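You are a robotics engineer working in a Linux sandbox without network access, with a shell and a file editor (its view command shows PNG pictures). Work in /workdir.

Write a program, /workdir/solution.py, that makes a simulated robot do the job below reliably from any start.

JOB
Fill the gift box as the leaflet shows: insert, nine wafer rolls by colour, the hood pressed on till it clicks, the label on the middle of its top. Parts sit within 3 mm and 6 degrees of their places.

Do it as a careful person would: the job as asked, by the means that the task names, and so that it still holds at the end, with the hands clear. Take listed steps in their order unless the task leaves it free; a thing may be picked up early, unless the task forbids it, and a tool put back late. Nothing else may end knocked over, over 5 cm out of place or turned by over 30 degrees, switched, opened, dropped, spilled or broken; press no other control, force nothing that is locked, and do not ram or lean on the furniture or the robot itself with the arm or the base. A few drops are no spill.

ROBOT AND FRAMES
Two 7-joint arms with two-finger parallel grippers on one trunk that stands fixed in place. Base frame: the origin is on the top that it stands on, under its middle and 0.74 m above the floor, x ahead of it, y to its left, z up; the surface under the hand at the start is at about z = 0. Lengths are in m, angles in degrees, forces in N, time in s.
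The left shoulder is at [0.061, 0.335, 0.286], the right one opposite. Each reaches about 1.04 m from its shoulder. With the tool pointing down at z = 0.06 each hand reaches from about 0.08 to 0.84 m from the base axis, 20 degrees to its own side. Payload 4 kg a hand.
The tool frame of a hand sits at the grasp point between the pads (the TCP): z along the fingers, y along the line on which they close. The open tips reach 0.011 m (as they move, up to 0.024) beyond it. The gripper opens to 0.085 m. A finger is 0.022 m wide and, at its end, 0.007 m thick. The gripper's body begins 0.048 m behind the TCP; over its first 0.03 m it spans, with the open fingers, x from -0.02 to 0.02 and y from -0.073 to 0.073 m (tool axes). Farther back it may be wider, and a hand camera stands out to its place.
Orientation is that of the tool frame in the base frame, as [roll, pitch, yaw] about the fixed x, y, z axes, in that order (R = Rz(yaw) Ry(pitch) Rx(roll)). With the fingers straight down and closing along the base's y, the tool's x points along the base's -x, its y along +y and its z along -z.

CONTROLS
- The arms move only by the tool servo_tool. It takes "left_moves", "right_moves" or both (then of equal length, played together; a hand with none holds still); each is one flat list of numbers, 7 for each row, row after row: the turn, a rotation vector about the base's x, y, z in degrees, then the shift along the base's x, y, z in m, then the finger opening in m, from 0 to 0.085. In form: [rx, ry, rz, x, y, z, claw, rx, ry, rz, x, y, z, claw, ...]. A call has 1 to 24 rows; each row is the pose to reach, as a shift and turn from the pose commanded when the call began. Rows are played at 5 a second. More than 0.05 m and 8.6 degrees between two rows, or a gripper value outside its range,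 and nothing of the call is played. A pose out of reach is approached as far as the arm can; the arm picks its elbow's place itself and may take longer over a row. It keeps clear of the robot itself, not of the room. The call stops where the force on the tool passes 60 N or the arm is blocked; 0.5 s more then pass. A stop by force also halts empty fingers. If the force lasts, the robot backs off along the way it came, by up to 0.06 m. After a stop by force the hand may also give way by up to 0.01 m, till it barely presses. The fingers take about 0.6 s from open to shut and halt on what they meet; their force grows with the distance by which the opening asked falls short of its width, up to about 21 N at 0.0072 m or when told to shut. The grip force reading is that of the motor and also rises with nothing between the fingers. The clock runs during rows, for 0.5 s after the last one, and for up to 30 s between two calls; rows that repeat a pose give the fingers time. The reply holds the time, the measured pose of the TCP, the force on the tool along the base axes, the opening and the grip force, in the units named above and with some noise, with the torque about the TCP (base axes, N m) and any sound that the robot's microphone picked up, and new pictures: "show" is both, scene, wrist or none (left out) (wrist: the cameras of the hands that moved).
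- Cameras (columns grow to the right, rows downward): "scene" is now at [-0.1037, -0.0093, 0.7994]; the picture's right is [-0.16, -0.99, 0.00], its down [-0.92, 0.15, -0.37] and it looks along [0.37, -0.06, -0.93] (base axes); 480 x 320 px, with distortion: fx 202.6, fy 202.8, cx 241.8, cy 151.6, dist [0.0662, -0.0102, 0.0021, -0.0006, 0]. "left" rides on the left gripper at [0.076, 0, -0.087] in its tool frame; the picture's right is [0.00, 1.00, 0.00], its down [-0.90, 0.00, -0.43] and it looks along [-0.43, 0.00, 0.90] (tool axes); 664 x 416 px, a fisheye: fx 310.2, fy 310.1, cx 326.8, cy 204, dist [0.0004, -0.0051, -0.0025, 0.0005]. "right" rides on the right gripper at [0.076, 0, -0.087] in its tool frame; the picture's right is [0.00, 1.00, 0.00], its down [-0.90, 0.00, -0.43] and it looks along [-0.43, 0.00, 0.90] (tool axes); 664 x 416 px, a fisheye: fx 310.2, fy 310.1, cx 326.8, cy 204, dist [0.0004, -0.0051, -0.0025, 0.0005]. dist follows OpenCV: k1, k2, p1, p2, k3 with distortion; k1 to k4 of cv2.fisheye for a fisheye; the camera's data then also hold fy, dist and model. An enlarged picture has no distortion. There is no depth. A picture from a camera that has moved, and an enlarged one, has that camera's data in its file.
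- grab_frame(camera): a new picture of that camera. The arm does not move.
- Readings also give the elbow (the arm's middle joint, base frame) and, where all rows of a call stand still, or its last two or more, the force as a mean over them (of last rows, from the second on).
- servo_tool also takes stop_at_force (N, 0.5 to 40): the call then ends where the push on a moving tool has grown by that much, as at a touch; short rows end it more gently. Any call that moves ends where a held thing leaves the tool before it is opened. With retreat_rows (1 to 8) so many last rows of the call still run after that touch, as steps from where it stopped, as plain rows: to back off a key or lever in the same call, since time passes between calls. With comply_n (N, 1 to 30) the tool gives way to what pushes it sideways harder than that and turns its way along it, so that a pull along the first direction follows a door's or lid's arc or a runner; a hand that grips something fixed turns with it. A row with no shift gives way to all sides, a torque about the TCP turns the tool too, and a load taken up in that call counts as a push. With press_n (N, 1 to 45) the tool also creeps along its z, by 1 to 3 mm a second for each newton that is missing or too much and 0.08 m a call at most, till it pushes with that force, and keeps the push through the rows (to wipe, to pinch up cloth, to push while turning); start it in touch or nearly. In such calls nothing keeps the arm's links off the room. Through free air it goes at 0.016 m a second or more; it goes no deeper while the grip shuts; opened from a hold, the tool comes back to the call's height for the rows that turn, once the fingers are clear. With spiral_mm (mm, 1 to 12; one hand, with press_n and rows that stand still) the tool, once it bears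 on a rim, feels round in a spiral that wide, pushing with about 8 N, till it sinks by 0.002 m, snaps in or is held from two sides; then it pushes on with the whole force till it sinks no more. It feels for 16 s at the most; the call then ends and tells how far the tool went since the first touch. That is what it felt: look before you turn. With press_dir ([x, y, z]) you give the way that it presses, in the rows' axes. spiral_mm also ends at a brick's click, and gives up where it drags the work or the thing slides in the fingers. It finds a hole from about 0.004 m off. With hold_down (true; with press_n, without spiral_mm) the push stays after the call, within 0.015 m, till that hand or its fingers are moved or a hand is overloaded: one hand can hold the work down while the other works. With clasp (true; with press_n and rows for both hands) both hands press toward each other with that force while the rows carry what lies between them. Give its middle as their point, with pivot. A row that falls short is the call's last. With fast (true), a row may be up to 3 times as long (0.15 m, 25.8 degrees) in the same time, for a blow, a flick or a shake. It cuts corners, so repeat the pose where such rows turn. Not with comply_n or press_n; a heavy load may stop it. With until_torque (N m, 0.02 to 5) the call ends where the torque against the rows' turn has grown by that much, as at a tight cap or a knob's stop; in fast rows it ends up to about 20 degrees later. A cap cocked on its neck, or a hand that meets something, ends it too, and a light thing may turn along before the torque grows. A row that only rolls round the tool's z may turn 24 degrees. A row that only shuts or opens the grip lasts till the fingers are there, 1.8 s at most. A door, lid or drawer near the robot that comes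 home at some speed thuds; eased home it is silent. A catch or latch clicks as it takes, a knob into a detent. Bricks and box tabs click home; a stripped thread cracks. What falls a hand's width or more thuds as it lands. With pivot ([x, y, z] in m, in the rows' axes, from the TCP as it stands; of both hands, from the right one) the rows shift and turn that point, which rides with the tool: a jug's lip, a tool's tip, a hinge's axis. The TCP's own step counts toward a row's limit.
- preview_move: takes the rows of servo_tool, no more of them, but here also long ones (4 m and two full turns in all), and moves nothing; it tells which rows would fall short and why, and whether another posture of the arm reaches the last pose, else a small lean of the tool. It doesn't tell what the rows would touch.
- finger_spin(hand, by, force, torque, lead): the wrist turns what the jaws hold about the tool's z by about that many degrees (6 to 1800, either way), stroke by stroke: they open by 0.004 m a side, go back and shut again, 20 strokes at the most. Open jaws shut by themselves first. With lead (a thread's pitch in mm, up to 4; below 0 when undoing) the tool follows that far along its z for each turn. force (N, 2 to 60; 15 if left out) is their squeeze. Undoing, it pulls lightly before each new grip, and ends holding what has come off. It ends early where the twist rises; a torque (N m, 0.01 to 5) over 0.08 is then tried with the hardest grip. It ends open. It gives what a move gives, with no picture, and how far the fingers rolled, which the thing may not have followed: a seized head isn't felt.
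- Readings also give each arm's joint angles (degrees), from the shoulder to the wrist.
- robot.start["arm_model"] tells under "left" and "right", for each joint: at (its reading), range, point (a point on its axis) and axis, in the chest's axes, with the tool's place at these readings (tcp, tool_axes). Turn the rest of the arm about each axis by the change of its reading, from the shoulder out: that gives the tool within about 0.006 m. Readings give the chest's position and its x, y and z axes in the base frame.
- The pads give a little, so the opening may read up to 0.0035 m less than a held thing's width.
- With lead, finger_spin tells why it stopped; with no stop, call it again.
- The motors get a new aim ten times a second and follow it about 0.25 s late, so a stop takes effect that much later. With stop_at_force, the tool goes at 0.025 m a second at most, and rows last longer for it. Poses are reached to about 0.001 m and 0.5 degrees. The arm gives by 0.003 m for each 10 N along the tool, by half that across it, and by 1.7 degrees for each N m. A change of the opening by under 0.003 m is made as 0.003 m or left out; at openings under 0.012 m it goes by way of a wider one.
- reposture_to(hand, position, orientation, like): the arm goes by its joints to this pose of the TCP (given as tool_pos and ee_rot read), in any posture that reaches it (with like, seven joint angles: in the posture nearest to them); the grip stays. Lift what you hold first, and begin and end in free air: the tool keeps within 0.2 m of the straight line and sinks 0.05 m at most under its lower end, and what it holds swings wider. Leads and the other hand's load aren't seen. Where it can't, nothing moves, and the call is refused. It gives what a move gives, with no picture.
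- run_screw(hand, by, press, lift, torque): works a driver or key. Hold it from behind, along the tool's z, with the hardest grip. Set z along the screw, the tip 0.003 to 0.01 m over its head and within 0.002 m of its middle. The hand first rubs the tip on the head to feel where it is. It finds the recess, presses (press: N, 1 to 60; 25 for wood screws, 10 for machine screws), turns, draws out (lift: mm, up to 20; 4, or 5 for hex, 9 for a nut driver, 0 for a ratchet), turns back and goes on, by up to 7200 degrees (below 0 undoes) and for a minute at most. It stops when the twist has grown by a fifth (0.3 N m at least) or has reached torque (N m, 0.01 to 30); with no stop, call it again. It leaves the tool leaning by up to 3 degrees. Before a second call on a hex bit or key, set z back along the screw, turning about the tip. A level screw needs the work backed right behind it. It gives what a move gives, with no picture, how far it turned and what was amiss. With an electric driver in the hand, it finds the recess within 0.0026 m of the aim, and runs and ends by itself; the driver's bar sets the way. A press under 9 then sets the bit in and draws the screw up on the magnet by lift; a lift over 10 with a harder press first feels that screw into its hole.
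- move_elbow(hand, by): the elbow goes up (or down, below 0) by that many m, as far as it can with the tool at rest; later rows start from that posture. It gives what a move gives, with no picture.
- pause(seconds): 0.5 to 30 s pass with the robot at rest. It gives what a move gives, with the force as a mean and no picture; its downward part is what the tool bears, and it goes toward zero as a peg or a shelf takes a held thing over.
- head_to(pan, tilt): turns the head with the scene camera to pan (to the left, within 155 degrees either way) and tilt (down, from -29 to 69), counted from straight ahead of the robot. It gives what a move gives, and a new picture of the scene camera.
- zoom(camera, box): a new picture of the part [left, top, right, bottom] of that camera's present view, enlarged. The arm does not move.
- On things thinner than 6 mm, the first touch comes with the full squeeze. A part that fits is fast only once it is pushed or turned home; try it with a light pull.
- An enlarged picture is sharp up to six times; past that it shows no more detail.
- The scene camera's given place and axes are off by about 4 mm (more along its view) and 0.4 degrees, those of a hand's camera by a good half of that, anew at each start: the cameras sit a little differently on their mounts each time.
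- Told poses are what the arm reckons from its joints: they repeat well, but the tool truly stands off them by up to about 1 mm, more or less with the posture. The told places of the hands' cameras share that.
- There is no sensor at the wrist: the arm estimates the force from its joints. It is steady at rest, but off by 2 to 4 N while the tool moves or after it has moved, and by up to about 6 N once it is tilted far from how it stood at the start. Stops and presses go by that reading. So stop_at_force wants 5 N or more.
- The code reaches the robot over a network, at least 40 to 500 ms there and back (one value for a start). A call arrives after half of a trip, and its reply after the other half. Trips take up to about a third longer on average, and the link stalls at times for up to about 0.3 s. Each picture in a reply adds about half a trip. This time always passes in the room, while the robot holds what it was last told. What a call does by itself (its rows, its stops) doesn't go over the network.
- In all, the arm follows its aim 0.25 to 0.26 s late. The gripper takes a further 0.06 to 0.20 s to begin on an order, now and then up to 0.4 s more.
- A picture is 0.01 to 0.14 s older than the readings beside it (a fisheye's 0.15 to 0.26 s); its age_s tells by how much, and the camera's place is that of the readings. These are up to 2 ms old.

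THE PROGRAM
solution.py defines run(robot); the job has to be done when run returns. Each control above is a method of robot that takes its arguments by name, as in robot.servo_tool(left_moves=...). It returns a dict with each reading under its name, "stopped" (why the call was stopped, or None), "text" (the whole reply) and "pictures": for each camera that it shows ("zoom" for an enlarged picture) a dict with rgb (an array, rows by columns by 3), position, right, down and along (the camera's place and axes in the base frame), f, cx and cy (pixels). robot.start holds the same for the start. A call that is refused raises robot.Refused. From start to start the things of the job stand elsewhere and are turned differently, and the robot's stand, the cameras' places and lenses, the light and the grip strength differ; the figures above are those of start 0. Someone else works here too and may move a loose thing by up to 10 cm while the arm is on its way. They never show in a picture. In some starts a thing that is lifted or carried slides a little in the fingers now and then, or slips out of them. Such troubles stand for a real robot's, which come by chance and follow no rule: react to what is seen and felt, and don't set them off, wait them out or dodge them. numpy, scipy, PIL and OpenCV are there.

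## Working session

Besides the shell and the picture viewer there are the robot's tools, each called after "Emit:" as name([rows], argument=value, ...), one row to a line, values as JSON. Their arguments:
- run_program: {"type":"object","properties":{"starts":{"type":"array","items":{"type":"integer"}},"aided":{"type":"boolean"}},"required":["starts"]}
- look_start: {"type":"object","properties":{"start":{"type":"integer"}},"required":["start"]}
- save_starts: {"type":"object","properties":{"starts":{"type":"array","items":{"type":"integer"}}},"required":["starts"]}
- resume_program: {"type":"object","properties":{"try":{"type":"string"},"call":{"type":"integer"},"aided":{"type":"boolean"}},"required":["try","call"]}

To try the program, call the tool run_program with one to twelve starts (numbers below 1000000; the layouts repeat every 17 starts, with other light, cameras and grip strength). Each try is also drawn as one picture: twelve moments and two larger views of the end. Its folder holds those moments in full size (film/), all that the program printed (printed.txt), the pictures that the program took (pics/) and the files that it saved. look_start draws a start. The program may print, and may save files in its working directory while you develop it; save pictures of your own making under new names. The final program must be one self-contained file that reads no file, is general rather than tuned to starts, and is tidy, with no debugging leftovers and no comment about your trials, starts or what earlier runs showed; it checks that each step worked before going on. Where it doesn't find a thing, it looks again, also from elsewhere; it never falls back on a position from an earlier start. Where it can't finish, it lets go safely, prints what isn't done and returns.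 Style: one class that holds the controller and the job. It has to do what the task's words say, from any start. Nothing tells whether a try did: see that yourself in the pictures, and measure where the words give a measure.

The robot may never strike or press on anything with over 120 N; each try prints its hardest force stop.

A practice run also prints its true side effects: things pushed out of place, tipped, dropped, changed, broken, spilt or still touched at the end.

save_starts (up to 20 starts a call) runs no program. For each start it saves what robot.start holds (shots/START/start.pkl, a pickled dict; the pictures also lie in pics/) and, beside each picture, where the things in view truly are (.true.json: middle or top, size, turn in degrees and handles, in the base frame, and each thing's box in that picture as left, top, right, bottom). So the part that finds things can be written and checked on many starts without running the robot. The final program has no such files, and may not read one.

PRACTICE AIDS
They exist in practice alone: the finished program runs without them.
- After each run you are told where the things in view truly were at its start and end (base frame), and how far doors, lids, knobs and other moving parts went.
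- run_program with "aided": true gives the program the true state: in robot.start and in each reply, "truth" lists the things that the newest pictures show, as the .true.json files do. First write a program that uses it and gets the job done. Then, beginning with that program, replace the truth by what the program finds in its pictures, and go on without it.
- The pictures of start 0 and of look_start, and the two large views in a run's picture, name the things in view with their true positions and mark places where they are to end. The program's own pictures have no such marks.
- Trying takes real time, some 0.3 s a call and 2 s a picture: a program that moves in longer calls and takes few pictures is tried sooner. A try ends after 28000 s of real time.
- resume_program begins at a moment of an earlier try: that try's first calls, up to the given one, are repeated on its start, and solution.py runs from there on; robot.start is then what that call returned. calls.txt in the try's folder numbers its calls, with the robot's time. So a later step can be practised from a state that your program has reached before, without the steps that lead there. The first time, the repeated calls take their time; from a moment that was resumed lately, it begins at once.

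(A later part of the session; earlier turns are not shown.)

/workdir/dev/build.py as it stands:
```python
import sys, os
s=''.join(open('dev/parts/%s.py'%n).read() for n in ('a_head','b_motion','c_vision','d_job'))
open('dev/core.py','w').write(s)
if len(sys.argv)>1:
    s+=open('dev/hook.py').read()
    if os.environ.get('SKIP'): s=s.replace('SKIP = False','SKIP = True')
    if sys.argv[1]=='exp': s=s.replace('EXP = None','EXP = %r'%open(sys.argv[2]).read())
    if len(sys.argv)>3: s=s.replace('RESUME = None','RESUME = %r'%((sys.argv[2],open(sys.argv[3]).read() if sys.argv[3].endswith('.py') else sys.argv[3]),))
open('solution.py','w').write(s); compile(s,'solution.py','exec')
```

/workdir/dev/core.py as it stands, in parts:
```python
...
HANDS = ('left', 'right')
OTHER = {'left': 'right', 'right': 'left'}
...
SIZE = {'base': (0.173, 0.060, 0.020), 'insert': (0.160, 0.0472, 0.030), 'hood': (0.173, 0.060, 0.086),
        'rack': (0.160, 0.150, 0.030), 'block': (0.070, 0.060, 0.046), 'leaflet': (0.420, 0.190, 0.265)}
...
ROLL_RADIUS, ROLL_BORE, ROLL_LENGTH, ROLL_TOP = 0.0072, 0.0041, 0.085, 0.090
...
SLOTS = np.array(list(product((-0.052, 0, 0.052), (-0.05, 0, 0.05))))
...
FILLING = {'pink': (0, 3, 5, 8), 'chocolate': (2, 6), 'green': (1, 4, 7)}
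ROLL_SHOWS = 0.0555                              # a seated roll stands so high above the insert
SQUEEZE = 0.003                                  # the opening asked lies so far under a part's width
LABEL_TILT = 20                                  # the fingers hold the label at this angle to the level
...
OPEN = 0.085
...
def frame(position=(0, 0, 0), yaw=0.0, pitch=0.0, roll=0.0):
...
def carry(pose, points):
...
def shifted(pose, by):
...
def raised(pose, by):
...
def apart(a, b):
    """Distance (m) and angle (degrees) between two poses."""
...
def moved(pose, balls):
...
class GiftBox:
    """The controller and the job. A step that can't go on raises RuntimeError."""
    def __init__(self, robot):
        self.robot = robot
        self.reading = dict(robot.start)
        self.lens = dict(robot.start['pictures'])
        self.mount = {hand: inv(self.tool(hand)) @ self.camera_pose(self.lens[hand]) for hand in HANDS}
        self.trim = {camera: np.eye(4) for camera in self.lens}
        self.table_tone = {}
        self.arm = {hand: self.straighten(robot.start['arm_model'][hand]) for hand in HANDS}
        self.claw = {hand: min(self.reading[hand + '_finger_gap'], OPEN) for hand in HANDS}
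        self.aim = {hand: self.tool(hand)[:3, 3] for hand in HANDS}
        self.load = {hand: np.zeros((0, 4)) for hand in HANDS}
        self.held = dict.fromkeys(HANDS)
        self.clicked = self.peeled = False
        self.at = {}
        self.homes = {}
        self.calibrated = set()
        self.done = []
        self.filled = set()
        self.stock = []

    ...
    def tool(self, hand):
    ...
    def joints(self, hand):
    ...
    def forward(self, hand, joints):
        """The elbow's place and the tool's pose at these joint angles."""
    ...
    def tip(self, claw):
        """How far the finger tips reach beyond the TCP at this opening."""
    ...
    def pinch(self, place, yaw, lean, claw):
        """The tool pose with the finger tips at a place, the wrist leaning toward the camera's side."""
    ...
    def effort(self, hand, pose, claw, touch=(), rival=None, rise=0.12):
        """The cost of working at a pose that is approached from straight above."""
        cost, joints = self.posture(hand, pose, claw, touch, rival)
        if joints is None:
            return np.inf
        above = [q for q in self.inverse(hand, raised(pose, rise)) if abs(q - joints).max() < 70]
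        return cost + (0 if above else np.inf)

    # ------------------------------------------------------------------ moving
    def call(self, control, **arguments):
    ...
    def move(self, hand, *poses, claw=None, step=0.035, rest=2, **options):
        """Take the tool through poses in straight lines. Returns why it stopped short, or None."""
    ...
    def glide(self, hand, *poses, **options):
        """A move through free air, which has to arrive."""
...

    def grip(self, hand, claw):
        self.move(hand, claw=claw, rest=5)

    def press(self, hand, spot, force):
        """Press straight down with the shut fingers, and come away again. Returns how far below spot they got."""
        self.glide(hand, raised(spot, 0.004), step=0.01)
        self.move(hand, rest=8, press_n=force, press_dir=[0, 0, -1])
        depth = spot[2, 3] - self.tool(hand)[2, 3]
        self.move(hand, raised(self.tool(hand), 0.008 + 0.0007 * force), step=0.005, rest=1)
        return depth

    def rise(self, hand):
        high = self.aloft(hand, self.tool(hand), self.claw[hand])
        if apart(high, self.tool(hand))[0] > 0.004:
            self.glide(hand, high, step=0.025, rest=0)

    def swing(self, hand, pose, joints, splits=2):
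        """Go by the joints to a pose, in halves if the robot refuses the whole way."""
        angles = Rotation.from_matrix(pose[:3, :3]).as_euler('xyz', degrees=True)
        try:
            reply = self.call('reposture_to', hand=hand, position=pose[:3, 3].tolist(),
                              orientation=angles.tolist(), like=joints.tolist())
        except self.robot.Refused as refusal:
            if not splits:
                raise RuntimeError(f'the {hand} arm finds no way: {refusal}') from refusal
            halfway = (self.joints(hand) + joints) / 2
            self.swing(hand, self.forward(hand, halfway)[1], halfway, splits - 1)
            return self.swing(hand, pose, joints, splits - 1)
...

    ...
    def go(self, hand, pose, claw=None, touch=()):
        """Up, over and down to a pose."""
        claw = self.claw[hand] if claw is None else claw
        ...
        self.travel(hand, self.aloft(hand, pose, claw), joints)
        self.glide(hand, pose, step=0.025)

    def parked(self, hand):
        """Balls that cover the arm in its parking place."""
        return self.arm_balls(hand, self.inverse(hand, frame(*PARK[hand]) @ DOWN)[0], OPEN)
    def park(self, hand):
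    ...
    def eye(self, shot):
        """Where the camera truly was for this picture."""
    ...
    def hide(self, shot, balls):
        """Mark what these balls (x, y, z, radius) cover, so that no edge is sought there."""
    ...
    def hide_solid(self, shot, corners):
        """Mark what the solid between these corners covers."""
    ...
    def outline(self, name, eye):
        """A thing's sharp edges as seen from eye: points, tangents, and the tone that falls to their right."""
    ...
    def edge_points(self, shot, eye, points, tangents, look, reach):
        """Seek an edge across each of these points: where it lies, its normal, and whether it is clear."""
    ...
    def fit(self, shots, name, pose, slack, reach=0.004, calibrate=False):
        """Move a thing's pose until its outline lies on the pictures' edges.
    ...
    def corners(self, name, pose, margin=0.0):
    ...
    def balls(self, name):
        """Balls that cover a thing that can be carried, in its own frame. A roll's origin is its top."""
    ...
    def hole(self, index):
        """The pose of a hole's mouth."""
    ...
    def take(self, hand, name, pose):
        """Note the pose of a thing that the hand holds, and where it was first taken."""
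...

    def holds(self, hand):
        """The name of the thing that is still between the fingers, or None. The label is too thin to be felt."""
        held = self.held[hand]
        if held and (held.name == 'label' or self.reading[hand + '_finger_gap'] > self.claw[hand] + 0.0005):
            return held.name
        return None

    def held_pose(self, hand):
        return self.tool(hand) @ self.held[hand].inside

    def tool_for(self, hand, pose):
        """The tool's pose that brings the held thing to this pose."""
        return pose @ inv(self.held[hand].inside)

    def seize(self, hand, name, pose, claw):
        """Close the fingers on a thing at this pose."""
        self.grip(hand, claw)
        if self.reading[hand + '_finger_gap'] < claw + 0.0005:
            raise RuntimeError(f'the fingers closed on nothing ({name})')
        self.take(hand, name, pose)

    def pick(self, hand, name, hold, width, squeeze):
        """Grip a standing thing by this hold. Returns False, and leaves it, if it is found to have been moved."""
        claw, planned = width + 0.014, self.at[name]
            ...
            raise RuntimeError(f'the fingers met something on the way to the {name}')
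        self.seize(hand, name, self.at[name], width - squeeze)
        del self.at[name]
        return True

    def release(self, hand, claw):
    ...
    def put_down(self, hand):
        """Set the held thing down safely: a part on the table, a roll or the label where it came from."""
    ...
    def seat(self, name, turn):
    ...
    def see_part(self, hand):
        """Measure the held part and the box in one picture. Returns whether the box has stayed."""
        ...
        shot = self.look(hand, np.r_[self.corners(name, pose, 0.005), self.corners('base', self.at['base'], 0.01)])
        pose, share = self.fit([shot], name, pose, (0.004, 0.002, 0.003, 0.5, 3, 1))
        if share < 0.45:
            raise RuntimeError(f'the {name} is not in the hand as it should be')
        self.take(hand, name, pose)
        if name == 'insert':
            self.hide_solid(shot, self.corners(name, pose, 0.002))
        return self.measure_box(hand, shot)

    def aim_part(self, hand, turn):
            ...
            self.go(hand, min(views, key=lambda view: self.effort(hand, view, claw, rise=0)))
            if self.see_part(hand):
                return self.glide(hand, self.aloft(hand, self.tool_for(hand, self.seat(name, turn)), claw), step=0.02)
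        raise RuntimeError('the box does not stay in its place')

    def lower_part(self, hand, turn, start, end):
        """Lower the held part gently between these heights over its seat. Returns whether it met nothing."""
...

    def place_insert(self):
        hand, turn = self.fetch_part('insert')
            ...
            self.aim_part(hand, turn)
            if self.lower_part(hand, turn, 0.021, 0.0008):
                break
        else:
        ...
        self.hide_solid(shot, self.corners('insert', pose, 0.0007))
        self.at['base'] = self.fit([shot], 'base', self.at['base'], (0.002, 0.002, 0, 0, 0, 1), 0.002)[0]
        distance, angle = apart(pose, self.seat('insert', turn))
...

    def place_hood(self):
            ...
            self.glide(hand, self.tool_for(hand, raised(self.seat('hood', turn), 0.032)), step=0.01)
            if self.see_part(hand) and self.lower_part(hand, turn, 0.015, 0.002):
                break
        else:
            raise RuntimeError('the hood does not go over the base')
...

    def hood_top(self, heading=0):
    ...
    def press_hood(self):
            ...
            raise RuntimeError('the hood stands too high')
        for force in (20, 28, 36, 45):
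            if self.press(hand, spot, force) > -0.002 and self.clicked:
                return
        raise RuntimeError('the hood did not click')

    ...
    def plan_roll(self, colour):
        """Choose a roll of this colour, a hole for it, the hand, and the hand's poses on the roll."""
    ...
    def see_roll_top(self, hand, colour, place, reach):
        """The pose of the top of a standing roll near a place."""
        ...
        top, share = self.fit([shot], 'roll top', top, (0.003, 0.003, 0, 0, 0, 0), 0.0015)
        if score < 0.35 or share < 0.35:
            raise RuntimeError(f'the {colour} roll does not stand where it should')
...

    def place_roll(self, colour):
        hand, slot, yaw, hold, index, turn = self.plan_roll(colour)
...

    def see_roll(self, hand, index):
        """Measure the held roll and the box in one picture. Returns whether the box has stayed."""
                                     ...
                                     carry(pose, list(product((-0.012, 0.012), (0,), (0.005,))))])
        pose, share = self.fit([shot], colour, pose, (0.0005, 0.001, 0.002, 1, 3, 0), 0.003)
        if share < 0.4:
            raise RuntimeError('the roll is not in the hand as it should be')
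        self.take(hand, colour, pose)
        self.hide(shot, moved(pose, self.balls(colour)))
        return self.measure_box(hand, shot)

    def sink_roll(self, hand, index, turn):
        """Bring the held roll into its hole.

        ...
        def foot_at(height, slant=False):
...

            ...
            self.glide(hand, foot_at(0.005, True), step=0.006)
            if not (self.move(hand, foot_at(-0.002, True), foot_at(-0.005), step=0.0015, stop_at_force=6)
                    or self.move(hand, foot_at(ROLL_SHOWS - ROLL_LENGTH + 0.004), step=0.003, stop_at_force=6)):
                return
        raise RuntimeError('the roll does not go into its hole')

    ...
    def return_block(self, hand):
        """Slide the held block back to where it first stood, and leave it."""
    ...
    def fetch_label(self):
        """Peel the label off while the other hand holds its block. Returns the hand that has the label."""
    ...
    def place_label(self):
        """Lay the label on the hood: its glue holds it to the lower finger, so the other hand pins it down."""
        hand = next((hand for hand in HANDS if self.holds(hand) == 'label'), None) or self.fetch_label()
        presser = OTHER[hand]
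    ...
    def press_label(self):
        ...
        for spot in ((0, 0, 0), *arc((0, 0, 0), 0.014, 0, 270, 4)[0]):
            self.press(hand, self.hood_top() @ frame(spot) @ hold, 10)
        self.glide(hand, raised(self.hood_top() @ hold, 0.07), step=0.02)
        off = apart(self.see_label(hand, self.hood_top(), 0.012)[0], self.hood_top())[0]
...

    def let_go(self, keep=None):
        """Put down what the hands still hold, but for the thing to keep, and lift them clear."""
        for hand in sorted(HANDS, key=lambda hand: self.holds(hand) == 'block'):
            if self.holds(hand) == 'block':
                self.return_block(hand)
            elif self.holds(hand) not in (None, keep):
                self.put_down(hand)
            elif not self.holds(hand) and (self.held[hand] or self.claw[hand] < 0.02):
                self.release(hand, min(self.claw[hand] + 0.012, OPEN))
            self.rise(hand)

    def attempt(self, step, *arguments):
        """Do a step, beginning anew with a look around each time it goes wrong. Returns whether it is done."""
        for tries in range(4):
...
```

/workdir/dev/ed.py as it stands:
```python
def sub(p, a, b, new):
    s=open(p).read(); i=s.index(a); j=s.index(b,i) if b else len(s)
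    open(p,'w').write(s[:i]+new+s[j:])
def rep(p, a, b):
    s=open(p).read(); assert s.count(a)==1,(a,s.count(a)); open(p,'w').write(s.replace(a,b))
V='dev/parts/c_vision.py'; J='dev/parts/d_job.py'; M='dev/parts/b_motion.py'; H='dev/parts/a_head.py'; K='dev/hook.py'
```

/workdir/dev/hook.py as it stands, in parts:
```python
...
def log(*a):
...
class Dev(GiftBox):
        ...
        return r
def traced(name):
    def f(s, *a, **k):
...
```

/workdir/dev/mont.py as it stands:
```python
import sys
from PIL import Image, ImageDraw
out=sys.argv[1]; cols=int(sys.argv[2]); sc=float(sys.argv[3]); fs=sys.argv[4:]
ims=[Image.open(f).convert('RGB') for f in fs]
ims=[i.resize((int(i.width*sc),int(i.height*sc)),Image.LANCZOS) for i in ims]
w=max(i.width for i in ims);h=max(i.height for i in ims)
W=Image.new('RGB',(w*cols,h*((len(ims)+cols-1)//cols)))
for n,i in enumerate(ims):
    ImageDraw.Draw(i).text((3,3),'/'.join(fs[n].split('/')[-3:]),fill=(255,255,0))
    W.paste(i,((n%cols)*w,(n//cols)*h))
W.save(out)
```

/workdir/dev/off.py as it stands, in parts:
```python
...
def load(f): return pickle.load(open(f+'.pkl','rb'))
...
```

```bash
cd /workdir && grep GRIP runs/036*/log.txt | cut -c1-300; ls runs/036_start2/*.png | head -30
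```

```text
GRIP stock ['pink', 'pink', 'green', 'pink', 'chocolate', 'green', 'pink', 'chocolate', 'green']
GRIP 0 pink 0.0125 270 13.1/1.2! 13.1/1.7 z17.0 t0 s[16.0, 16.0] 13.1/1.8 | 13.1/1.1! 13.1/1.6 z18.0 t1 s[16.0, 16.0] 13.1/1.4 | 13.1/1.3! 13.1/1.3 z17.0 t1 s[16.0, 16.0] 13.1/1.8
GRIP 1 pink 0.0125 270 14.1/2.7! 14.1/2.8 z17.0 t1 s[16.0, 16.0] 14.1/2.7 | 12.0/0.2! 12.0/0.2 z5.0 t0 s[16.0, 16.0] 12.0/0.1 | 12.0/0.1 12.0/0.1 z5.0 t0 s[16.0, 16.0] 12.0/0.0
GRIP 2 green 0.0125 195 13.7/2.8 13.7/2.8 z17.0 t0 s[16.0, 16.0] 13.7/3.6 | 13.7/3.1 13.7/3.7 z17.0 t0 s[16.0, 16.0] 13.7/3.9 | 13.7/2.6 13.7/2.5 z17.0 t0 s[16.0, 16.0] 13.7/2.9
GRIP 3 pink 0.0125 270 13.7/3.6 13.7/3.9 z16.0 t0 s[16.0, 16.0] 13.7/4.5 | 14.1/2.8 14.1/2.8 z16.0 t0 s[16.0, 16.0] 14.1/2.6 | 12.7/0.1! 13.7/1.3 z17.0 t1 s[16.0, 16.0] 13.7/1.5
GRIP 4 chocolate 0.0125 180 14.1/3.1 14.1/2.9 z17.0 t0 s[16.0, 16.0] 14.1/2.6 | 14.1/3.1! 13.7/2.1 z17.0 t0 s[16.0, 16.0] 13.7/2.3 | 13.7/2.0 13.7/2.4 z17.0 t1 s[16.0, 16.0] 13.7/2.3
GRIP 5 green 0.0125 195 13.7/2.4 13.7/2.7 z17.0 t1 s[16.0, 16.0] 13.7/2.5 | 13.1/4.5 13.1/3.4 z17.0 t0 s[16.0, 16.0] 13.1/4.6 | 13.7/2.9 13.7/2.8 z17.0 t0 s[16.0, 16.0] 13.7/3.2
runs/036_start2/film.png
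runs/036_start2/z107.png
runs/036_start2/z131.png
runs/036_start2/z155.png
runs/036_start2/z179.png
runs/036_start2/z203.png
runs/036_start2/z227.png
```

```bash
cd /workdir && cat > dev/e9.py <<'EOF'
hand='right'
def close(*cs, n=5):
    rows=[]
    for c in cs[:-1]: rows+=[0,0,0,0,0,0,c]*4
    r=g.call('servo_tool', right_moves=rows+[0,0,0,0,0,0,cs[-1]]*n); g.claw[hand]=cs[-1]
    return '%.1f/%.1f%s' % (r['right_finger_gap']*1000, r['right_finger_force'], '!' if r['stopped'] else '')
globals().update(locals())
g.park('left')
for c in (.015,.0145,.014,.0135,.013,.0125,.012):
    close(.03); a=close(c); close(.03); log('GRIP free',c,a,close(c+.0031,c))
for slot,seq in enumerate([(.014,),(.0171,.014),(.0143,),(.0174,.0143),(.0168,.0137),(.0137,),(.014,),(.0171,.014),(.0175,.0145,.0115+.0018)]):
    colour=g.stock[slot]; hold=g.pinch(frame((0.0007,0,-0.0132)),0,8,0)
    top=frame(carry(g.at['rack'],(*SLOTS[slot],ROLL_TOP)),225)
    g.go(hand, raised(top@hold,.04), .03)
    top=g.see_roll_top(hand,colour,top[:3,3],.014)@frame(yaw=225)
    g.glide(hand, raised(top@hold,.025), top@hold, step=.01)
    out=[]
    for k in range(8):
        out.append(close(*seq)); close(.03,n=2)
    log('GRIP',slot,colour,seq,' '.join(out))
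    g.glide(hand, raised(top@hold,.04))
EOF
python dev/build.py dev /workdir/runs/033_start2/s103_place_roll.pkl dev/e9.py
```

```text
(no output)
```

Emit:
resume_program(try="033_start2", call=103, aided=true)

```text
start 2: the program ran to its end; ended at 654 s after 226 calls; force stops 0; side effects: none; picture: runs/037_start2/film.png
truly, at the start (base frame, m): gift box base middle [0.245, 0.01, 0.01], turned -46.0 degrees; holed insert middle [0.216, 0.294, 0.015], turned -84.0 degrees; pink wafer roll middle [0.215, -0.168, 0.048], turned -90.0 degrees; pink wafer roll middle [0.215, -0.22, 0.048], turned -90.0 degrees; pink wafer roll middle [0.215, -0.272, 0.048], turned -90.0 degrees; pink wafer roll middle [0.265, -0.168, 0.048], turned -90.0 degrees; chocolate wafer roll middle [0.265, -0.22, 0.048], turned -90.0 degrees; chocolate wafer roll middle [0.265, -0.272, 0.048], turned -90.0 degrees; green wafer roll middle [0.315, -0.168, 0.048], turned -90.0 degrees; green wafer roll middle [0.315, -0.22, 0.048], turned -90.0 degrees; green wafer roll middle [0.315, -0.272, 0.048], turned -90.0 degrees; gift label middle [0.362, 0.056, 0.046], turned -67.0 degrees; clear hood middle [0.298, 0.275, 0.043], turned -93.0 degrees; label block middle [0.386, 0.066, 0.023], turned -67.0 degrees; leaflet middle [0.59, -0.071, 0.133], turned -90.0 degrees; roll rack middle [0.265, -0.22, 0.015], turned -90.0 degrees
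truly, at the end (base frame, m): gift box base middle [0.246, 0.008, 0.01], turned -45.0 degrees; holed insert middle [0.246, 0.008, 0.019], turned 135.0 degrees; pink wafer roll middle [0.215, -0.168, 0.048], turned -90.0 degrees; pink wafer roll middle [0.215, -0.22, 0.048], turned -90.0 degrees; pink wafer roll middle [0.215, -0.272, 0.048], turned -90.0 degrees; pink wafer roll middle [0.265, -0.168, 0.048], turned -90.0 degrees; chocolate wafer roll middle [0.265, -0.22, 0.048], turned -90.0 degrees; chocolate wafer roll middle [0.265, -0.272, 0.048], turned -90.0 degrees; green wafer roll middle [0.315, -0.168, 0.048], turned -90.0 degrees; green wafer roll middle [0.315, -0.22, 0.048], turned -90.0 degrees; green wafer roll middle [0.315, -0.272, 0.048], turned -90.0 degrees; gift label middle [0.362, 0.056, 0.046], turned -67.0 degrees; clear hood middle [0.375, 0.255, 0.043], turned -101.0 degrees; roll rack middle [0.265, -0.22, 0.015], turned -90.0 degrees; leaflet middle [0.59, -0.071, 0.133], turned -90.0 degrees; tea towel middle [0.224, 0.569, 0.023], its own corners [[0.287, 0.671, 0.034], [0.172, 0.653, 0.001], [0.217, 0.522, 0.058], [0.321, 0.506, 0.005]], 26% lying open
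```

```bash
cd /workdir && grep GRIP runs/037*/log.txt | cut -c1-300
```

```text
GRIP free 0.015 14.8/0.0 14.8/0.0
GRIP free 0.0145 14.8/0.0 14.8/0.1
GRIP free 0.014 14.1/0.1 14.1/0.1
GRIP free 0.0135 14.1/0.2 14.1/0.0
GRIP free 0.013 12.7/0.1 12.7/0.1
GRIP free 0.0125 12.7/0.0 12.7/0.0
GRIP free 0.012 11.6/0.1 11.6/0.1
GRIP 0 pink (0.014,) 14.4/1.0 14.8/1.2 14.4/1.5 14.8/0.9 14.4/1.4 14.8/1.1 14.4/1.6 14.8/0.6
GRIP 1 pink (0.0171, 0.014) 14.4/0.5 14.8/0.6 14.4/1.3 14.8/0.2 14.4/1.8 14.8/1.0 14.4/1.1 14.8/1.0
GRIP 2 green (0.0143,) 15.2/1.5 14.4/1.6 15.2/0.8 14.4/0.8 15.2/0.6 14.4/1.2 15.2/0.7 14.4/1.7
GRIP 3 pink (0.0174, 0.0143) 14.8/0.6 14.4/0.7 14.8/0.7 15.2/0.3 14.4/1.2 14.8/1.6 14.4/1.3 14.8/1.1
GRIP 4 chocolate (0.0168, 0.0137) 13.7/0.2! 14.1/0.2 14.1/0.2 14.1/0.1 14.1/0.0 14.1/0.1 14.1/0.0 14.1/0.0
GRIP 5 green (0.0137,) 17.3/0.0! 13.7/0.2 13.7/0.1 13.7/0.1 14.1/0.0 14.1/0.0 14.1/0.1 14.1/0.0
GRIP 6 pink (0.014,) 14.4/0.9 14.8/1.0 14.4/2.3 14.8/1.5 14.4/1.5 14.8/0.8 14.4/0.9 14.8/1.7
GRIP 7 chocolate (0.0171, 0.014) 14.4/1.4 14.8/0.8 14.4/1.1 14.8/0.9 14.4/1.1 14.8/0.9 14.4/1.0 14.8/0.9
GRIP 8 green (0.0175, 0.0145, 0.0133) 13.7/3.4 13.7/1.2! 14.8/0.1 14.8/0.0 14.8/0.0 14.8/0.2 14.8/0.0 14.8/0.0
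```

```bash
cd /workdir
for r in runs/018_start1 runs/019_start* runs/033_start{10,3}; do echo "$r: "; grep -E "fit (pink|green|chocolate) " $r/log.txt | sed -E 's/.*fit ([a-z])[a-z]* ([0-9.]+) .* d \[(.*)\]/\1\2 \3/' | awk 'NR%2==1{printf "%s; ", $0} END{print ""}'; done; grep -h -E "HEARD|left the tool" runs/0{18,19,2*,30,31,32}_*/log.txt runs/033_start{10,3}/log.txt | sed -E 's/.*(heard[^]]*|left the tool).*/\1/' | sort | uniq -c
```

```text
runs/018_start1: 

runs/019_start16: 
p0.96 0.0 -0.0 -0.6|0.3 -0.9 -0.0 ; p0.93 -0.0 -0.2 -0.7|-0.3 -0.7 0.0 ; p0.99 -0.1 0.1 -2.0|0.3 -0.8 -0.0 ; p0.97 -0.1 0.3 -1.7|-0.5 -1.2 0.0 ; c0.88 -0.1 0.0 -1.4|-0.4 -0.9 0.0 ; c0.90 0.0 -0.2 -0.9|-0.7 -1.6 0.0 ; g0.98 -0.1 0.1 -1.2|0.2 -0.7 -0.0 ; g0.96 -0.0 0.2 -1.1|-0.8 -1.1 0.0 ; g0.99 0.0 0.6 -0.9|-0.2 -0.8 0.0 ; 
runs/019_start9: 
p0.98 -0.0 0.9 -0.6|-0.5 -1.0 0.0 ; p0.97 -0.1 0.7 -1.4|-0.6 -0.9 0.0 ; p0.98 -0.0 0.3 -1.2|0.1 -1.1 -0.0 ; p1.00 -0.0 0.6 -1.3|-0.1 -1.0 0.0 ; c0.88 -0.3 0.3 -4.3|-0.4 -0.9 0.0 ; c0.84 -0.1 0.5 -0.8|-0.3 -0.8 0.0 ; g0.98 -0.0 0.5 -1.5|-0.5 -0.7 0.0 ; g0.98 -0.0 0.6 -1.5|-0.1 -1.5 0.0 ; g0.93 -0.0 -0.1 -1.6|0.2 -1.2 -0.0 ; 
runs/033_start10: 
p0.95 0.1 0.6 0.7|-0.7 -0.2 0.0 ; p0.95 -0.0 0.1 -1.1|-0.5 -0.9 0.0 ; p0.96 -0.1 0.4 -2.1|0.2 -1.2 -0.0 ; p0.94 0.0 0.2 0.2|-0.5 -1.0 0.0 ; c0.89 -0.1 0.2 -0.9|-0.6 -1.1 0.0 ; c0.80 -0.0 0.5 -1.1|-0.7 -0.8 0.0 ; g0.93 -0.0 0.4 -1.0|-1.0 -0.9 0.0 ; g0.96 -0.1 0.1 -2.0|-0.2 -0.7 0.0 ; g0.95 0.1 0.4 -0.8|-0.6 -0.7 0.0 ; 
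runs/033_start3: 
p0.96 -0.0 -0.1 -0.4|0.3 -1.3 -0.0 ; p0.94 0.0 -0.3 -0.4|0.3 -0.9 -0.0 ; p0.91 0.1 0.3 -0.6|-0.1 -1.7 0.0 ; p0.83 0.0 -0.1 -0.3|-0.1 -1.4 0.0 ; c0.96 -0.0 -0.5 -0.6|0.2 -1.3 -0.0 ; c0.87 0.0 -0.2 -0.3|0.1 -1.1 -0.0 ; g0.98 0.0 -0.2 -0.4|0.2 -0.7 -0.0 ; g0.95 0.0 0.2 -0.9|0.4 -0.7 -0.0 ; g0.94 -0.0 0.1 -0.8|0.7 -0.6 -0.0 ; 
      7 heard: snap'
      2 heard: thud'
      9 left the tool
```

```bash
cd /workdir && for f in runs/0{18,19,2*,30,31,32}_*/log.txt; do awk -v F=$f '/^> /{s=$0} /left the tool|thud/{print F, s, substr($0,1,120)}' $f; done | sed 's/runs\///; s/\/log.txt//; s/,//g' | cut -c1-190; grep -n -B8 -A6 "left the tool" runs/032_start10/log.txt | grep -v " err " | sed 's/,//g' | cut -c1-170 | head -30
```

```text
019_start16 > let_go #316 []   HEARD servo_tool ['heard'] ['heard: thud']
019_start16 > let_go #316 []   #318 697s ser r [291.5 -175.3 171.4] [111.1 0.2 -175.1] F [-0.8 0.2 1.1] g 9.9 0.1   ['heard: thud']
019_start9 > plan_label #269 []   #288 541s ser l [329.6 -54.8 169.7] [111.0 0.1 -27.8] F [1.6 0.4 1.9] g 0.0 17.1  STOP stopped in row 3 (left ha
019_start9 > plan_label #269 [] ! place_label: the left hand did not get through: stopped in row 3 (left hand): the held thing left the tool; the comman
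019_start9 > survey #289 []   HEARD reposture_to ['heard'] ['heard: thud']
019_start9 > survey #289 []   #290 548s rep l [269.7 510.2 359.8] [-179.9 -0.1 40.1] F [-1.2 -0.6 1.9] g 9.9 0.0 [-36 -5 4 101 0 83 0]  
022_start9 > plan_peeling #269 []   #294 564s ser l [420.3 139.4 80.7] [-110.0 0.1 -159.1] F [-0.5 0.1 0.8] g 0.4 13.8  STOP stopped in row 8 (right
022_start9 > plan_peeling #269 [] ! fetch_label: the left hand did not get through: stopped in row 8 (right hand): the held thing left the tool; the comma
022_start9 > plan_peeling #269 [] ! place_label: the left hand did not get through: stopped in row 8 (right hand): the held thing left the tool; the comma
022_start9 > plan_peeling #269 [] RuntimeError: the left hand did not get through: stopped in row 8 (right hand): the held thing left the tool; the comman
032_start10 > aim_part #83 ['right' 0]   #84 199s ser r [338.6 233.6 179.0] [180.0 -0.1 98.1] F [-1.0 2.0 -0.1] g 56.0 0.1  STOP stopped in row 5 (right 
032_start10 > aim_part #83 ['right' 0] ! aim_part: the right hand did not get through: stopped in row 5 (right hand): the held thing left the tool; the command
032_start10 > aim_part #83 ['right' 0] ! place_hood: the right hand did not get through: stopped in row 5 (right hand): the held thing left the tool; the comma
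145-  #80 191s ser r [338.6 233.2 116.9] [-179.9 0.1 98.6] F [-2.1 0.7 -0.1] g 73.9 0.0   
147-  #81 194s ser r [338.5 233.9 76.6] [-179.8 0.2 98.1] F [-2.5 -0.7 -0.1] g 73.9 0.1 {'stop_at_force': 10}  
149-  #82 196s ser r [338.5 234.1 77.1] [-179.9 0.1 98.1] F [-2.4 0.8 -1.0] g 59.9 20.7   
150-  #83 197s ser r [338.3 233.8 97.5] [-179.9 0.1 98.1] F [-3.2 1.2 -1.4] g 59.9 20.3   
152-> aim_part #83 ['right' 0]
153:  #84 199s ser r [338.6 233.6 179.0] [180.0 -0.1 98.1] F [-1.0 2.0 -0.1] g 56.0 0.1  STOP stopped in row 5 (right hand): the held thing left the tool; the commanded p
155:! aim_part: the right hand did not get through: stopped in row 5 (right hand): the held thing left the tool; the commanded pose is now the measured one
156:! place_hood: the right hand did not get through: stopped in row 5 (right hand): the held thing left the tool; the commanded pose is now the measured one
157-> let_go #84 []
158-  #85 201s ser r [338.6 233.8 179.2] [180.0 -0.1 98.1] F [-0.8 2.1 -0.1] g 67.2 0.1   
159-> survey #85 []
160-  #86 204s rep r [353.4 -158.1 425.8] [178.5 -4.7 48.5] F [-1.8 1.3 -1.1] g 67.2 0.2 [36 0 6 85 0 90 18]  
161-  #87 207s rep r [319.7 -340.0 399.8] [-179.9 0.0 -0.1] F [-3.1 2.4 -1.8] g 67.2 0.1 [0 -7 1 96 0 91 2]  
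162-  #88 208s ser r [319.8 -340.0 399.8] [-179.9 0.0 0.0] F [-3.0 2.4 -1.6] g 67.2 0.0   
```

```bash
cd /workdir && ls runs/033_start3/f*_{pink,green,chocolate}.jpg | tr '\n' ' '; echo; for r in runs/019_start* runs/03[123]_start*; do grep -E "fit (insert|hood) " $r/log.txt | awk '{ if ($7+0>60 || $3=="hood") printf "%s%s(z%d) ", substr($3,1,1),$4,$7 } END{print ""}'; done | cut -c1-200; F=($(ls runs/033_start3/f*_{pink,green,chocolate}.jpg)); python dev/mont.py /tmp/m.png 3 0.5 ${F[0]} ${F[1]} ${F[4]} ${F[5]} ${F[12]} ${F[13]}
```

```text
runs/033_start3/f113_pink.jpg runs/033_start3/f115_pink.jpg runs/033_start3/f132_pink.jpg runs/033_start3/f134_pink.jpg runs/033_start3/f151_pink.jpg runs/033_start3/f153_pink.jpg runs/033_start3/f170_pink.jpg runs/033_start3/f172_pink.jpg runs/033_start3/f193_chocolate.jpg runs/033_start3/f195_chocolate.jpg runs/033_start3/f212_chocolate.jpg runs/033_start3/f214_chocolate.jpg runs/033_start3/f235_green.jpg runs/033_start3/f237_green.jpg runs/033_start3/f254_green.jpg runs/033_start3/f256_green.jpg runs/033_start3/f273_green.jpg runs/033_start3/f275_green.jpg 
h0.79(z0) i0.92(z125) i0.95(z126) h0.71(z0) h0.67(z0) h0.84(z124) h0.73(z42) h0.86(z118) h0.76(z42) h0.87(z125) h0.74(z42) 
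h0.58(z0) i0.93(z124) h0.71(z0) h0.72(z0) h0.68(z119) h0.67(z43) 
h0.74(z0) 
h0.80(z0) 
h0.58(z0) h0.57(z0) h0.88(z0) h0.59(z0) h0.69(z0) 
h0.75(z0) 
h0.74(z0) i0.92(z124) h0.63(z0) h0.59(z0) h0.77(z123) h0.77(z41) 
h0.74(z0) i0.89(z124) i0.88(z125) i0.88(z125) h0.71(z0) h0.82(z0) h0.42(z0) h0.35(z0) h0.42(z0) h0.47(z0) h0.58(z0) h0.41(z0) h0.41(z0) h0.42(z0) h0.37(z0) 
h0.57(z0) i0.97(z124) h0.72(z0) h0.61(z0) h0.89(z124) h0.91(z41) 
h0.72(z0) i0.94(z124) h0.64(z0) h0.69(z0) h0.83(z124) h0.81(z42) 
h0.74(z0) i0.86(z124) i0.91(z125) i0.88(z124) h0.76(z0) h0.72(z0) h0.69(z123) h0.61(z42) 

h0.62(z0) h0.67(z0) h0.77(z0) h0.76(z0) i0.94(z124) i0.92(z126) i0.91(z125) 
h0.32(z0) i0.96(z124) h0.51(z0) h0.48(z0) h0.81(z123) h0.70(z43) 
```

View /tmp/m.png

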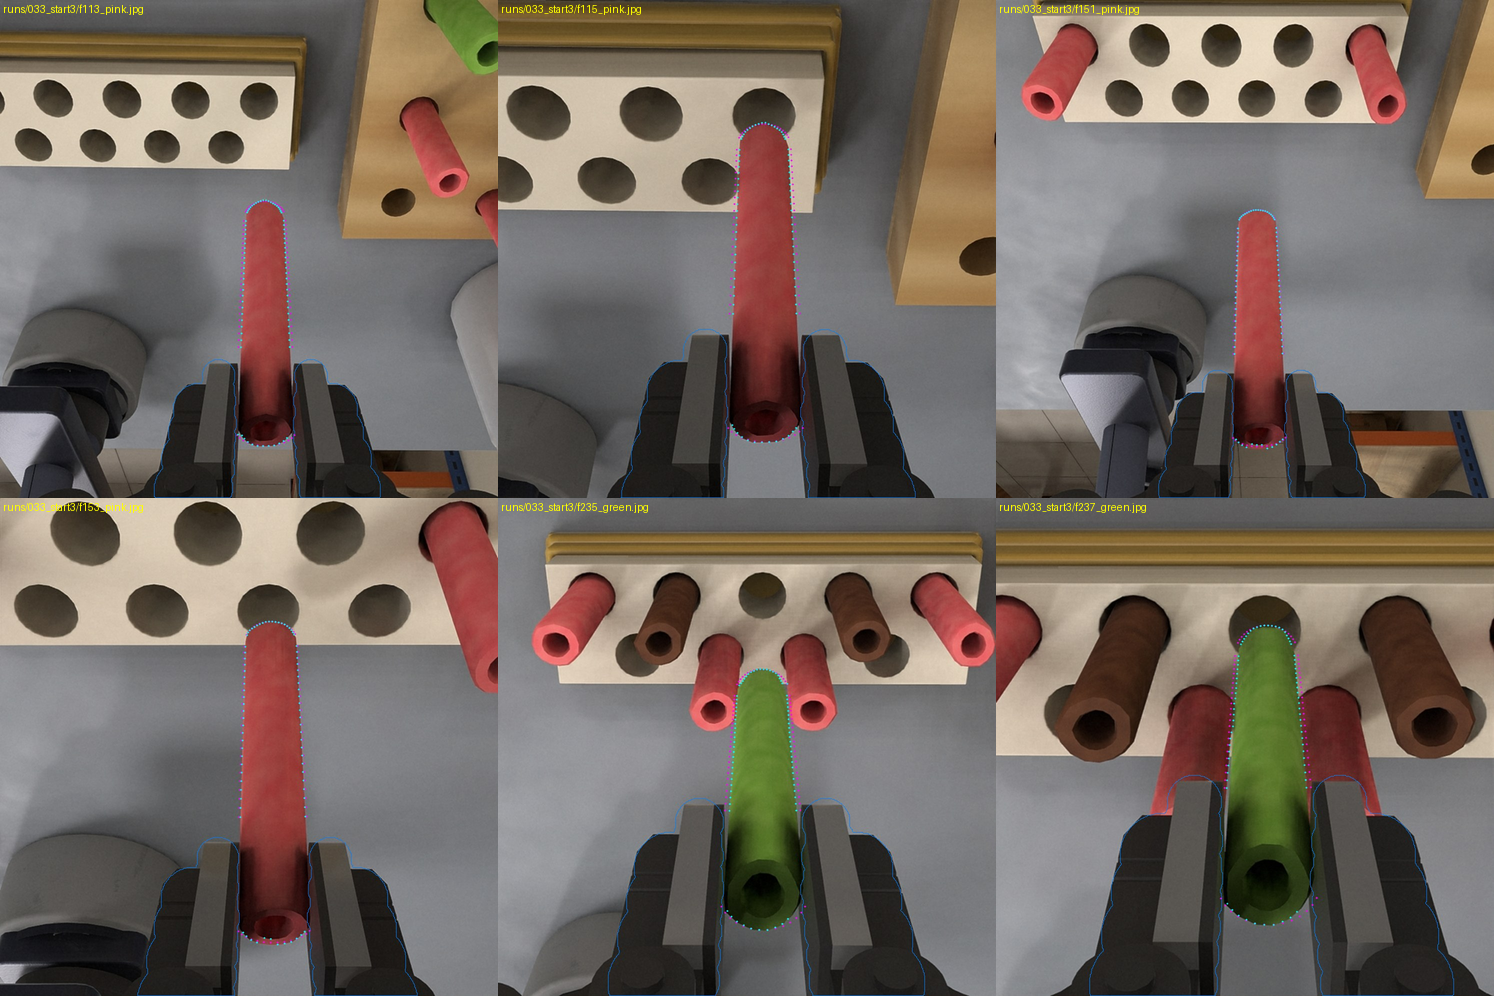

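```bash
cd /workdir && grep -n -E "REFUSED|^< plan|^! " runs/033_start13/log.txt | cut -c1-250 | head -8; grep -B6 -m1 REFUSED runs/033_start13/log.txt | sed 's/,//g' | cut -c1-170; grep -h REFUSED runs/*/log.txt | sed -E 's/.*REFUSED //' | cut -c1-110 | sort | uniq -c | sort -rn | head -5; grep -A12 "> press_hood" runs/033_start10/log.txt | tail -1 | cut -c1-50;  awk '/> press_hood/{f=1} /> place_label/{f=0} f' runs/033_start10/log.txt | grep -v " err " | tail -6 | sed 's/,//g' | cut -c1-200
```

```text
60:< plan_part ['right', '[40.0 0.0 39.8|180.0 0.0 -0.0]', 0]
61:  #39 REFUSED reposture_to it found no way there; nothing moved
63:  #41 REFUSED reposture_to it found no way there; nothing moved
65:  #43 REFUSED reposture_to it found no way there; nothing moved
66:! fetch_part: the right arm finds no way: it found no way there; nothing moved
67:! place_insert: the right arm finds no way: it found no way there; nothing moved
88:< plan_part ['right', '[40.0 0.0 39.8|180.0 0.0 -0.0]', 0]
90:  #58 REFUSED reposture_to it found no way there; nothing moved
  z38 search base 0.95 [194.7 15.8 0.0|0.0 0.0 137.1]
  z32 fit base 0.95 [196.4 14.5 0.0|0.0 0.0 137.0] d [-0.7 -0.2 0.0|0.0 0.0 -0.1] trim [0.2 -0.4 -3.6|-0.0 0.1 0.0]
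> place_insert #38 []
> fetch_part #38 ['insert']
> plan_part #38 ['insert']
< plan_part ['right' '[40.0 0.0 39.8|180.0 0.0 -0.0]' 0]
  #39 REFUSED reposture_to it found no way there; nothing moved
     18 reposture_to it found no way there; nothing moved
  #283 578s ser r [265.9, 11.0, 123.7] [179.9, -0.
  #281 573s ser r [265.7 11.5 137.9] [-179.7 0.0 -2.6] F [-0.5 -0.4 0.8] g 0.0 29.6   
  #282 576s ser r [265.5 11.8 121.2] [179.8 0.0 -3.1] F [-3.2 1.0 1.0] g 0.0 32.0 {'stop_at_force': 5} STOP stopped in row 11 (right hand): the force on the tool changed by as much as was asked; the c
  #283 578s ser r [265.9 11.0 123.7] [179.9 -0.1 -2.6] F [-2.2 1.5 1.2] g 0.0 30.4   
  HEARD servo_tool ['heard'] ['heard: snap']
  #284 579s ser r [265.4 12.3 119.6] [179.9 0.0 -2.6] F [-2.3 0.5 3.2] g 0.0 31.9 {'press_n': 20 'press_dir': [0 0 -1]} STOP stopped in row 5 (right hand): the force on the tool passed its limit at 60
  #285 581s ser r [266.5 11.7 141.8] [-180.0 -0.1 -2.6] F [-1.7 -1.2 -3.1] g 0.0 30.0   ['stops so far: 1 the hardest at 60 N']
```

```bash
cd /workdir && cp -r dev/parts dev/parts_033 && python - <<'EOF'
exec(open('dev/ed.py').read())
rep(H,"""SQUEEZE = 0.003 ""","""ROLL_GRIPS = (0.014, 0.014, 0.0133)              # openings to try on a roll, which a harder grip dents
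SQUEEZE = 0.003 """)
rep(H,"""        self.homes = {}
""","""        self.homes = {}
        self.shunned = []
""")
# motion
rep(M,"""        return cost + (0 if above else np.inf)
""","""        failed = sum(side == hand and norm((pose - other)[:2, 3]) < 0.025 and apart(pose, other)[1] < 12
                     for side, other in self.shunned)
        return cost + 60 * failed + (0 if above else np.inf)
""")
sub(M,"    def press(self, hand, spot, force):","    def rise(self","")
rep(M,'''        """Go by the joints to a pose, in halves if the robot refuses the whole way."""''','''        """Go by the joints to a pose: in halves if the robot refuses the whole way, and at last by the servo."""''')
rep(M,"""        except self.robot.Refused as refusal:
            if not splits:
                raise RuntimeError(f'the {hand} arm finds no way: {refusal}') from refusal
""","""        except self.robot.Refused:
            if not splits:
                way = np.linspace(self.joints(hand), joints, 6)[1:-1]
                return self.glide(hand, *[self.forward(hand, between_two)[1] for between_two in way], pose)
""")
rep(M,'''        """Up, over and down to a pose."""''','''        """Up, over and down to a pose. One that the hand does not get to is shunned in later plans."""''')
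rep(M,"""        if joints is None:
            raise RuntimeError(f'the {hand} arm does not reach')
        self.rise(hand)
""","""        self.shunned.append((hand, pose))
        if joints is None:
            raise RuntimeError(f'the {hand} arm does not reach')
        self.rise(hand)
""")
rep(M,"""        self.glide(hand, pose, step=0.025)

""","""        self.glide(hand, pose, step=0.025)
        self.shunned.pop()

""")
rep(M,"""    def grip(self, hand, claw):
        self.move(hand, claw=claw, rest=5)
""","""    def grip(self, hand, claw):
        return self.move(hand, claw=claw, rest=5)
""")
# holding
sub(J,"    def holds(self, hand):","    def held_pose(",'''    def holds(self, hand):
        """Whether the thing taken is still between the fingers. A roll is too soft to be felt, the label too thin."""
        name = self.held[hand] and self.held[hand].name
        if name in FILLING:
            return self.fit_held(hand, self.look(hand, moved(self.tool(hand), self.load[hand])[:, :3]))
        return name == 'label' or name and self.reading[hand + '_finger_gap'] > self.claw[hand] + 0.001

    def fit_held(self, hand, shot):
        """Measure how the held thing sits in the fingers, where it may have slid or swung. Returns whether it does."""
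        name, pads = self.held[hand].name, self.tool(hand) @ frame((0, 0, self.tip(self.claw[hand]) - 0.007))
        slack = (0.0005, 0.001, 0.002, 1, 3, 0) if name in FILLING else (0.004, 0.002, 0.003, 0.5, 3, 1)
        best = (0.5, None)
        for swung, slid in product((0, 6, -6, 12, -12), (0, 0.005, -0.005, 0.01, -0.01)):
            doubt = 0.004 * abs(swung) + 6 * abs(slid)
            if best[0] < 0.85 - doubt:
                guess = raised(pads @ frame(pitch=swung) @ inv(pads) @ self.held_pose(hand), -slid)
                pose, share = self.fit([shot], name, guess, slack, 0.003 if name in FILLING else 0.004)
                best = max(best, (share - doubt, pose), key=lambda choice: choice[0])
        if best[1] is not None:
            self.take(hand, name, best[1])
        return best[1] is not None

''')
sub(J,"    def seize(self","    def pick(","")
rep(J,"""        self.seize(hand, name, self.at[name], width - squeeze)
        del self.at[name]
""","""        self.grip(hand, width - squeeze)
        self.take(hand, name, self.at[name])
        if not self.holds(hand):
            raise RuntimeError(f'the fingers closed on nothing instead of the {name}')
        del self.at[name]
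""")
rep(J,"""        pose, share = self.fit([shot], name, pose, (0.004, 0.002, 0.003, 0.5, 3, 1))
        if share < 0.45:
            raise RuntimeError(f'the {name} is not in the hand as it should be')
        self.take(hand, name, pose)
        if name == 'insert':
            self.hide_solid(shot, self.corners(name, pose, 0.002))
""","""        if not self.fit_held(hand, shot):
            raise RuntimeError(f'the {name} is not in the hand as it should be')
        if name == 'insert':
            self.hide_solid(shot, self.corners(name, self.held_pose(hand), 0.002))
""")
sub(J,"    def lower_part(","    def place_insert(",'''    def feel(self, hand, *poses):
        """Take the held thing gently through these poses. Returns whether it got to the last one."""
        way = [self.tool_for(hand, pose) for pose in poses]
        self.move(hand, *way, step=0.0015, stop_at_force=7)
        return apart(self.tool(hand), way[-1])[0] < 0.003

    def lower_insert(self, hand, turn):
        """Dip one end of the insert into the base, bring it against the wall there, and let the other follow."""
        end = frame((SIZE['insert'][0] / 2, 0, 0))
        way = [self.seat('insert', turn) @ end @ frame((along, 0, height), pitch=tilt) @ inv(end)
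               for along, height, tilt in ((-0.003, 0.021, 3.5), (-0.003, 0.011, 3.5), (0.0025, 0.011, 3.5),
                                           (0.0015, 0.011, 0), (0.0015, 0.0008, 0))]
        self.glide(hand, self.tool_for(hand, way[0]), step=0.015)
        self.at['base'] = shifted(self.at['base'], 0.0015 * way[-1][:3, 0])
        return self.feel(hand, *way[1:])

''')
rep(J,"self.lower_part(hand, turn, 0.021, 0.0008)","self.lower_insert(hand, turn)")
rep(J,"(0.002, 0.002, 0, 0, 0, 1), 0.002)[0]","(0.002, 0.002, 0, 0, 0, 1), 0.003)[0]")
rep(J,"""            if self.see_part(hand) and self.lower_part(hand, turn, 0.015, 0.002):
                break
""","""            if self.see_part(hand):
                self.glide(hand, self.tool_for(hand, raised(self.seat('hood', turn), 0.015)), step=0.015)
                if self.feel(hand, raised(self.seat('hood', turn), 0.002)):
                    break
""")
rep(J,"""        for force in (20, 28, 36, 45):
            if self.press(hand, spot, force) > -0.002 and self.clicked:
                return
""","""        for force, step in ((18, 0.0015), (28, 0.0016), (38, 0.002), (40, 0.004)):
            self.move(hand, raised(spot, -0.0009 * force), step=step, stop_at_force=force)
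            self.move(hand, raised(spot, 0.004), step=0.005)
            if self.clicked:
                return
""")
rep(J,"""            self.press(hand, self.hood_top() @ frame(spot) @ hold, 10)
""","""            self.glide(hand, raised(self.hood_top() @ frame(spot) @ hold, 0.003), step=0.01)
            self.move(hand, rest=8, press_n=10, press_dir=[0, 0, -1])
            self.move(hand, raised(self.tool(hand), 0.015), step=0.005, rest=1)
""")
rep(J,"if score < 0.35 or share < 0.35:","if score < 0.2 or score + share < 0.8:")
sub(J,"    def place_roll(self","    def see_roll(self",'''    def roll_stays(self, hand):
        """Whether the held roll's top is still where it was between the fingers."""
        top = self.held_pose(hand)
        shot = self.look(hand, carry(top, self.balls(self.held[hand].name)[:4, :3]))
        points, tangents, look = self.outline(self.held[hand].name, carry(inv(top), self.eye(shot)[:3, 3]))[0]
        clear = self.edge_points(shot, self.eye(shot), carry(top, points), tangents @ top[:3, :3].T, look, 0.003)[-1]
        return clear[3:-3].mean() > 0.5

    def fetch_roll(self, hand, colour, slot, yaw, hold):
        """Draw a roll out of the rack, with the lightest grip that holds it."""
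        top = frame(carry(self.at['rack'], (*SLOTS[slot], ROLL_TOP)), yaw)
        self.park(OTHER[hand])
        self.go(hand, raised(top @ hold, 0.04), 0.03)
        for claw in ROLL_GRIPS:
            top = self.see_roll_top(hand, colour, top[:3, 3], 0.014) @ frame(yaw=yaw)
            self.glide(hand, raised(top @ hold, 0.025), top @ hold, step=0.01)
            if self.grip(hand, claw):
                self.grip(hand, claw)
            self.take(hand, colour, top)
            if not self.move(hand, raised(top @ hold, 0.016), step=0.008) and self.roll_stays(hand):
                self.stock[slot] = None
                return self.glide(hand, raised(top @ hold, 0.035), step=0.01, rest=0)
            self.release(hand, 0.03)
            self.glide(hand, raised(top @ hold, 0.04), step=0.01)
        raise RuntimeError(f'the {colour} roll does not come out of the rack')

    def place_roll(self, colour):
        hand, slot, yaw, hold, index, turn = self.plan_roll(colour)
        self.fetch_roll(hand, colour, slot, yaw, hold)
        self.sink_roll(hand, index, turn)
        self.release(hand, 0.021)
        self.filled.add(index)
        self.glide(hand, raised(self.tool(hand), 0.045), step=0.015)
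        self.see_roll_top(hand, colour, raised(self.hole(index), ROLL_SHOWS)[:3, 3], 0.005)

''')
rep(J,"""        pose, share = self.fit([shot], colour, pose, (0.0005, 0.001, 0.002, 1, 3, 0), 0.003)
        if share < 0.4:
            raise RuntimeError('the roll is not in the hand as it should be')
        self.take(hand, colour, pose)
        self.hide(shot, moved(pose, self.balls(colour)))
""","""        if not self.fit_held(hand, shot):
            raise RuntimeError('the roll is not in the hand as it should be')
        self.hide(shot, moved(self.held_pose(hand), self.balls(colour)))
""")
rep(J,"""            if not (self.move(hand, foot_at(-0.002, True), foot_at(-0.005), step=0.0015, stop_at_force=6)
                    or self.move(hand, foot_at(ROLL_SHOWS - ROLL_LENGTH + 0.004), step=0.003, stop_at_force=6)):
                return
""","""            stopped = self.move(hand, foot_at(-0.002, True), foot_at(-0.008), step=0.0015, stop_at_force=6)
            if not stopped and self.roll_stays(hand):
                self.move(hand, foot_at(ROLL_SHOWS - ROLL_LENGTH + 0.004), step=0.003, stop_at_force=6)
                return
""")
rep(J,"""        hand = next((hand for hand in HANDS if self.holds(hand) == 'label'), None) or self.fetch_label()""","""        hand = next((hand for hand in HANDS if self.held[hand]), None) or self.fetch_label()""")
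sub(J,"    def let_go(self","    def attempt(",'''    def let_go(self, keep=None):
        """Put down what the hands still hold, but for the thing to keep, and lift them clear."""
        names = {hand: self.held[hand].name if self.holds(hand) else None for hand in HANDS}
        for hand in sorted(HANDS, key=lambda hand: names[hand] == 'block'):
            if names[hand] == 'block':
                self.return_block(hand)
            elif names[hand] not in (None, keep):
                self.put_down(hand)
            elif not names[hand] and (self.held[hand] or self.claw[hand] < 0.02):
                self.release(hand, min(self.claw[hand] + 0.012, OPEN))
            self.rise(hand)

''')
rep(K,"def traced(name):","""def _stays(s, hand):
    r = GiftBox.roll_stays(s, hand); log('  z%d stays' % s.robot.pic, r); return r
Dev.roll_stays = _stays
def traced(name):""")
EOF
python dev/build.py dev && python -m pyflakes dev/core.py 2>/dev/null | head
```

```text
Traceback (most recent call last):
  File "<stdin>", line 4, in <module>
  File "<string>", line 5, in rep
AssertionError: ('        self.homes = {}\n', 0)
```

```bash
cd /workdir && grep -n "self.homes = " dev/parts/*.py; cat dev/ed.py; diff -r dev/parts dev/parts_033
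```

```text
dev/parts/b_motion.py:18:        self.homes = {}
def sub(p, a, b, new):
    s=open(p).read(); i=s.index(a); j=s.index(b,i) if b else len(s)
    open(p,'w').write(s[:i]+new+s[j:])
def rep(p, a, b):
    s=open(p).read(); assert s.count(a)==1,(a,s.count(a)); open(p,'w').write(s.replace(a,b))
V='dev/parts/c_vision.py'; J='dev/parts/d_job.py'; M='dev/parts/b_motion.py'; H='dev/parts/a_head.py'; K='dev/hook.py'
diff -r dev/parts/a_head.py dev/parts_033/a_head.py
35d34
< ROLL_GRIPS = (0.014, 0.014, 0.0133)              # openings to try on a roll, which a harder grip dents
```

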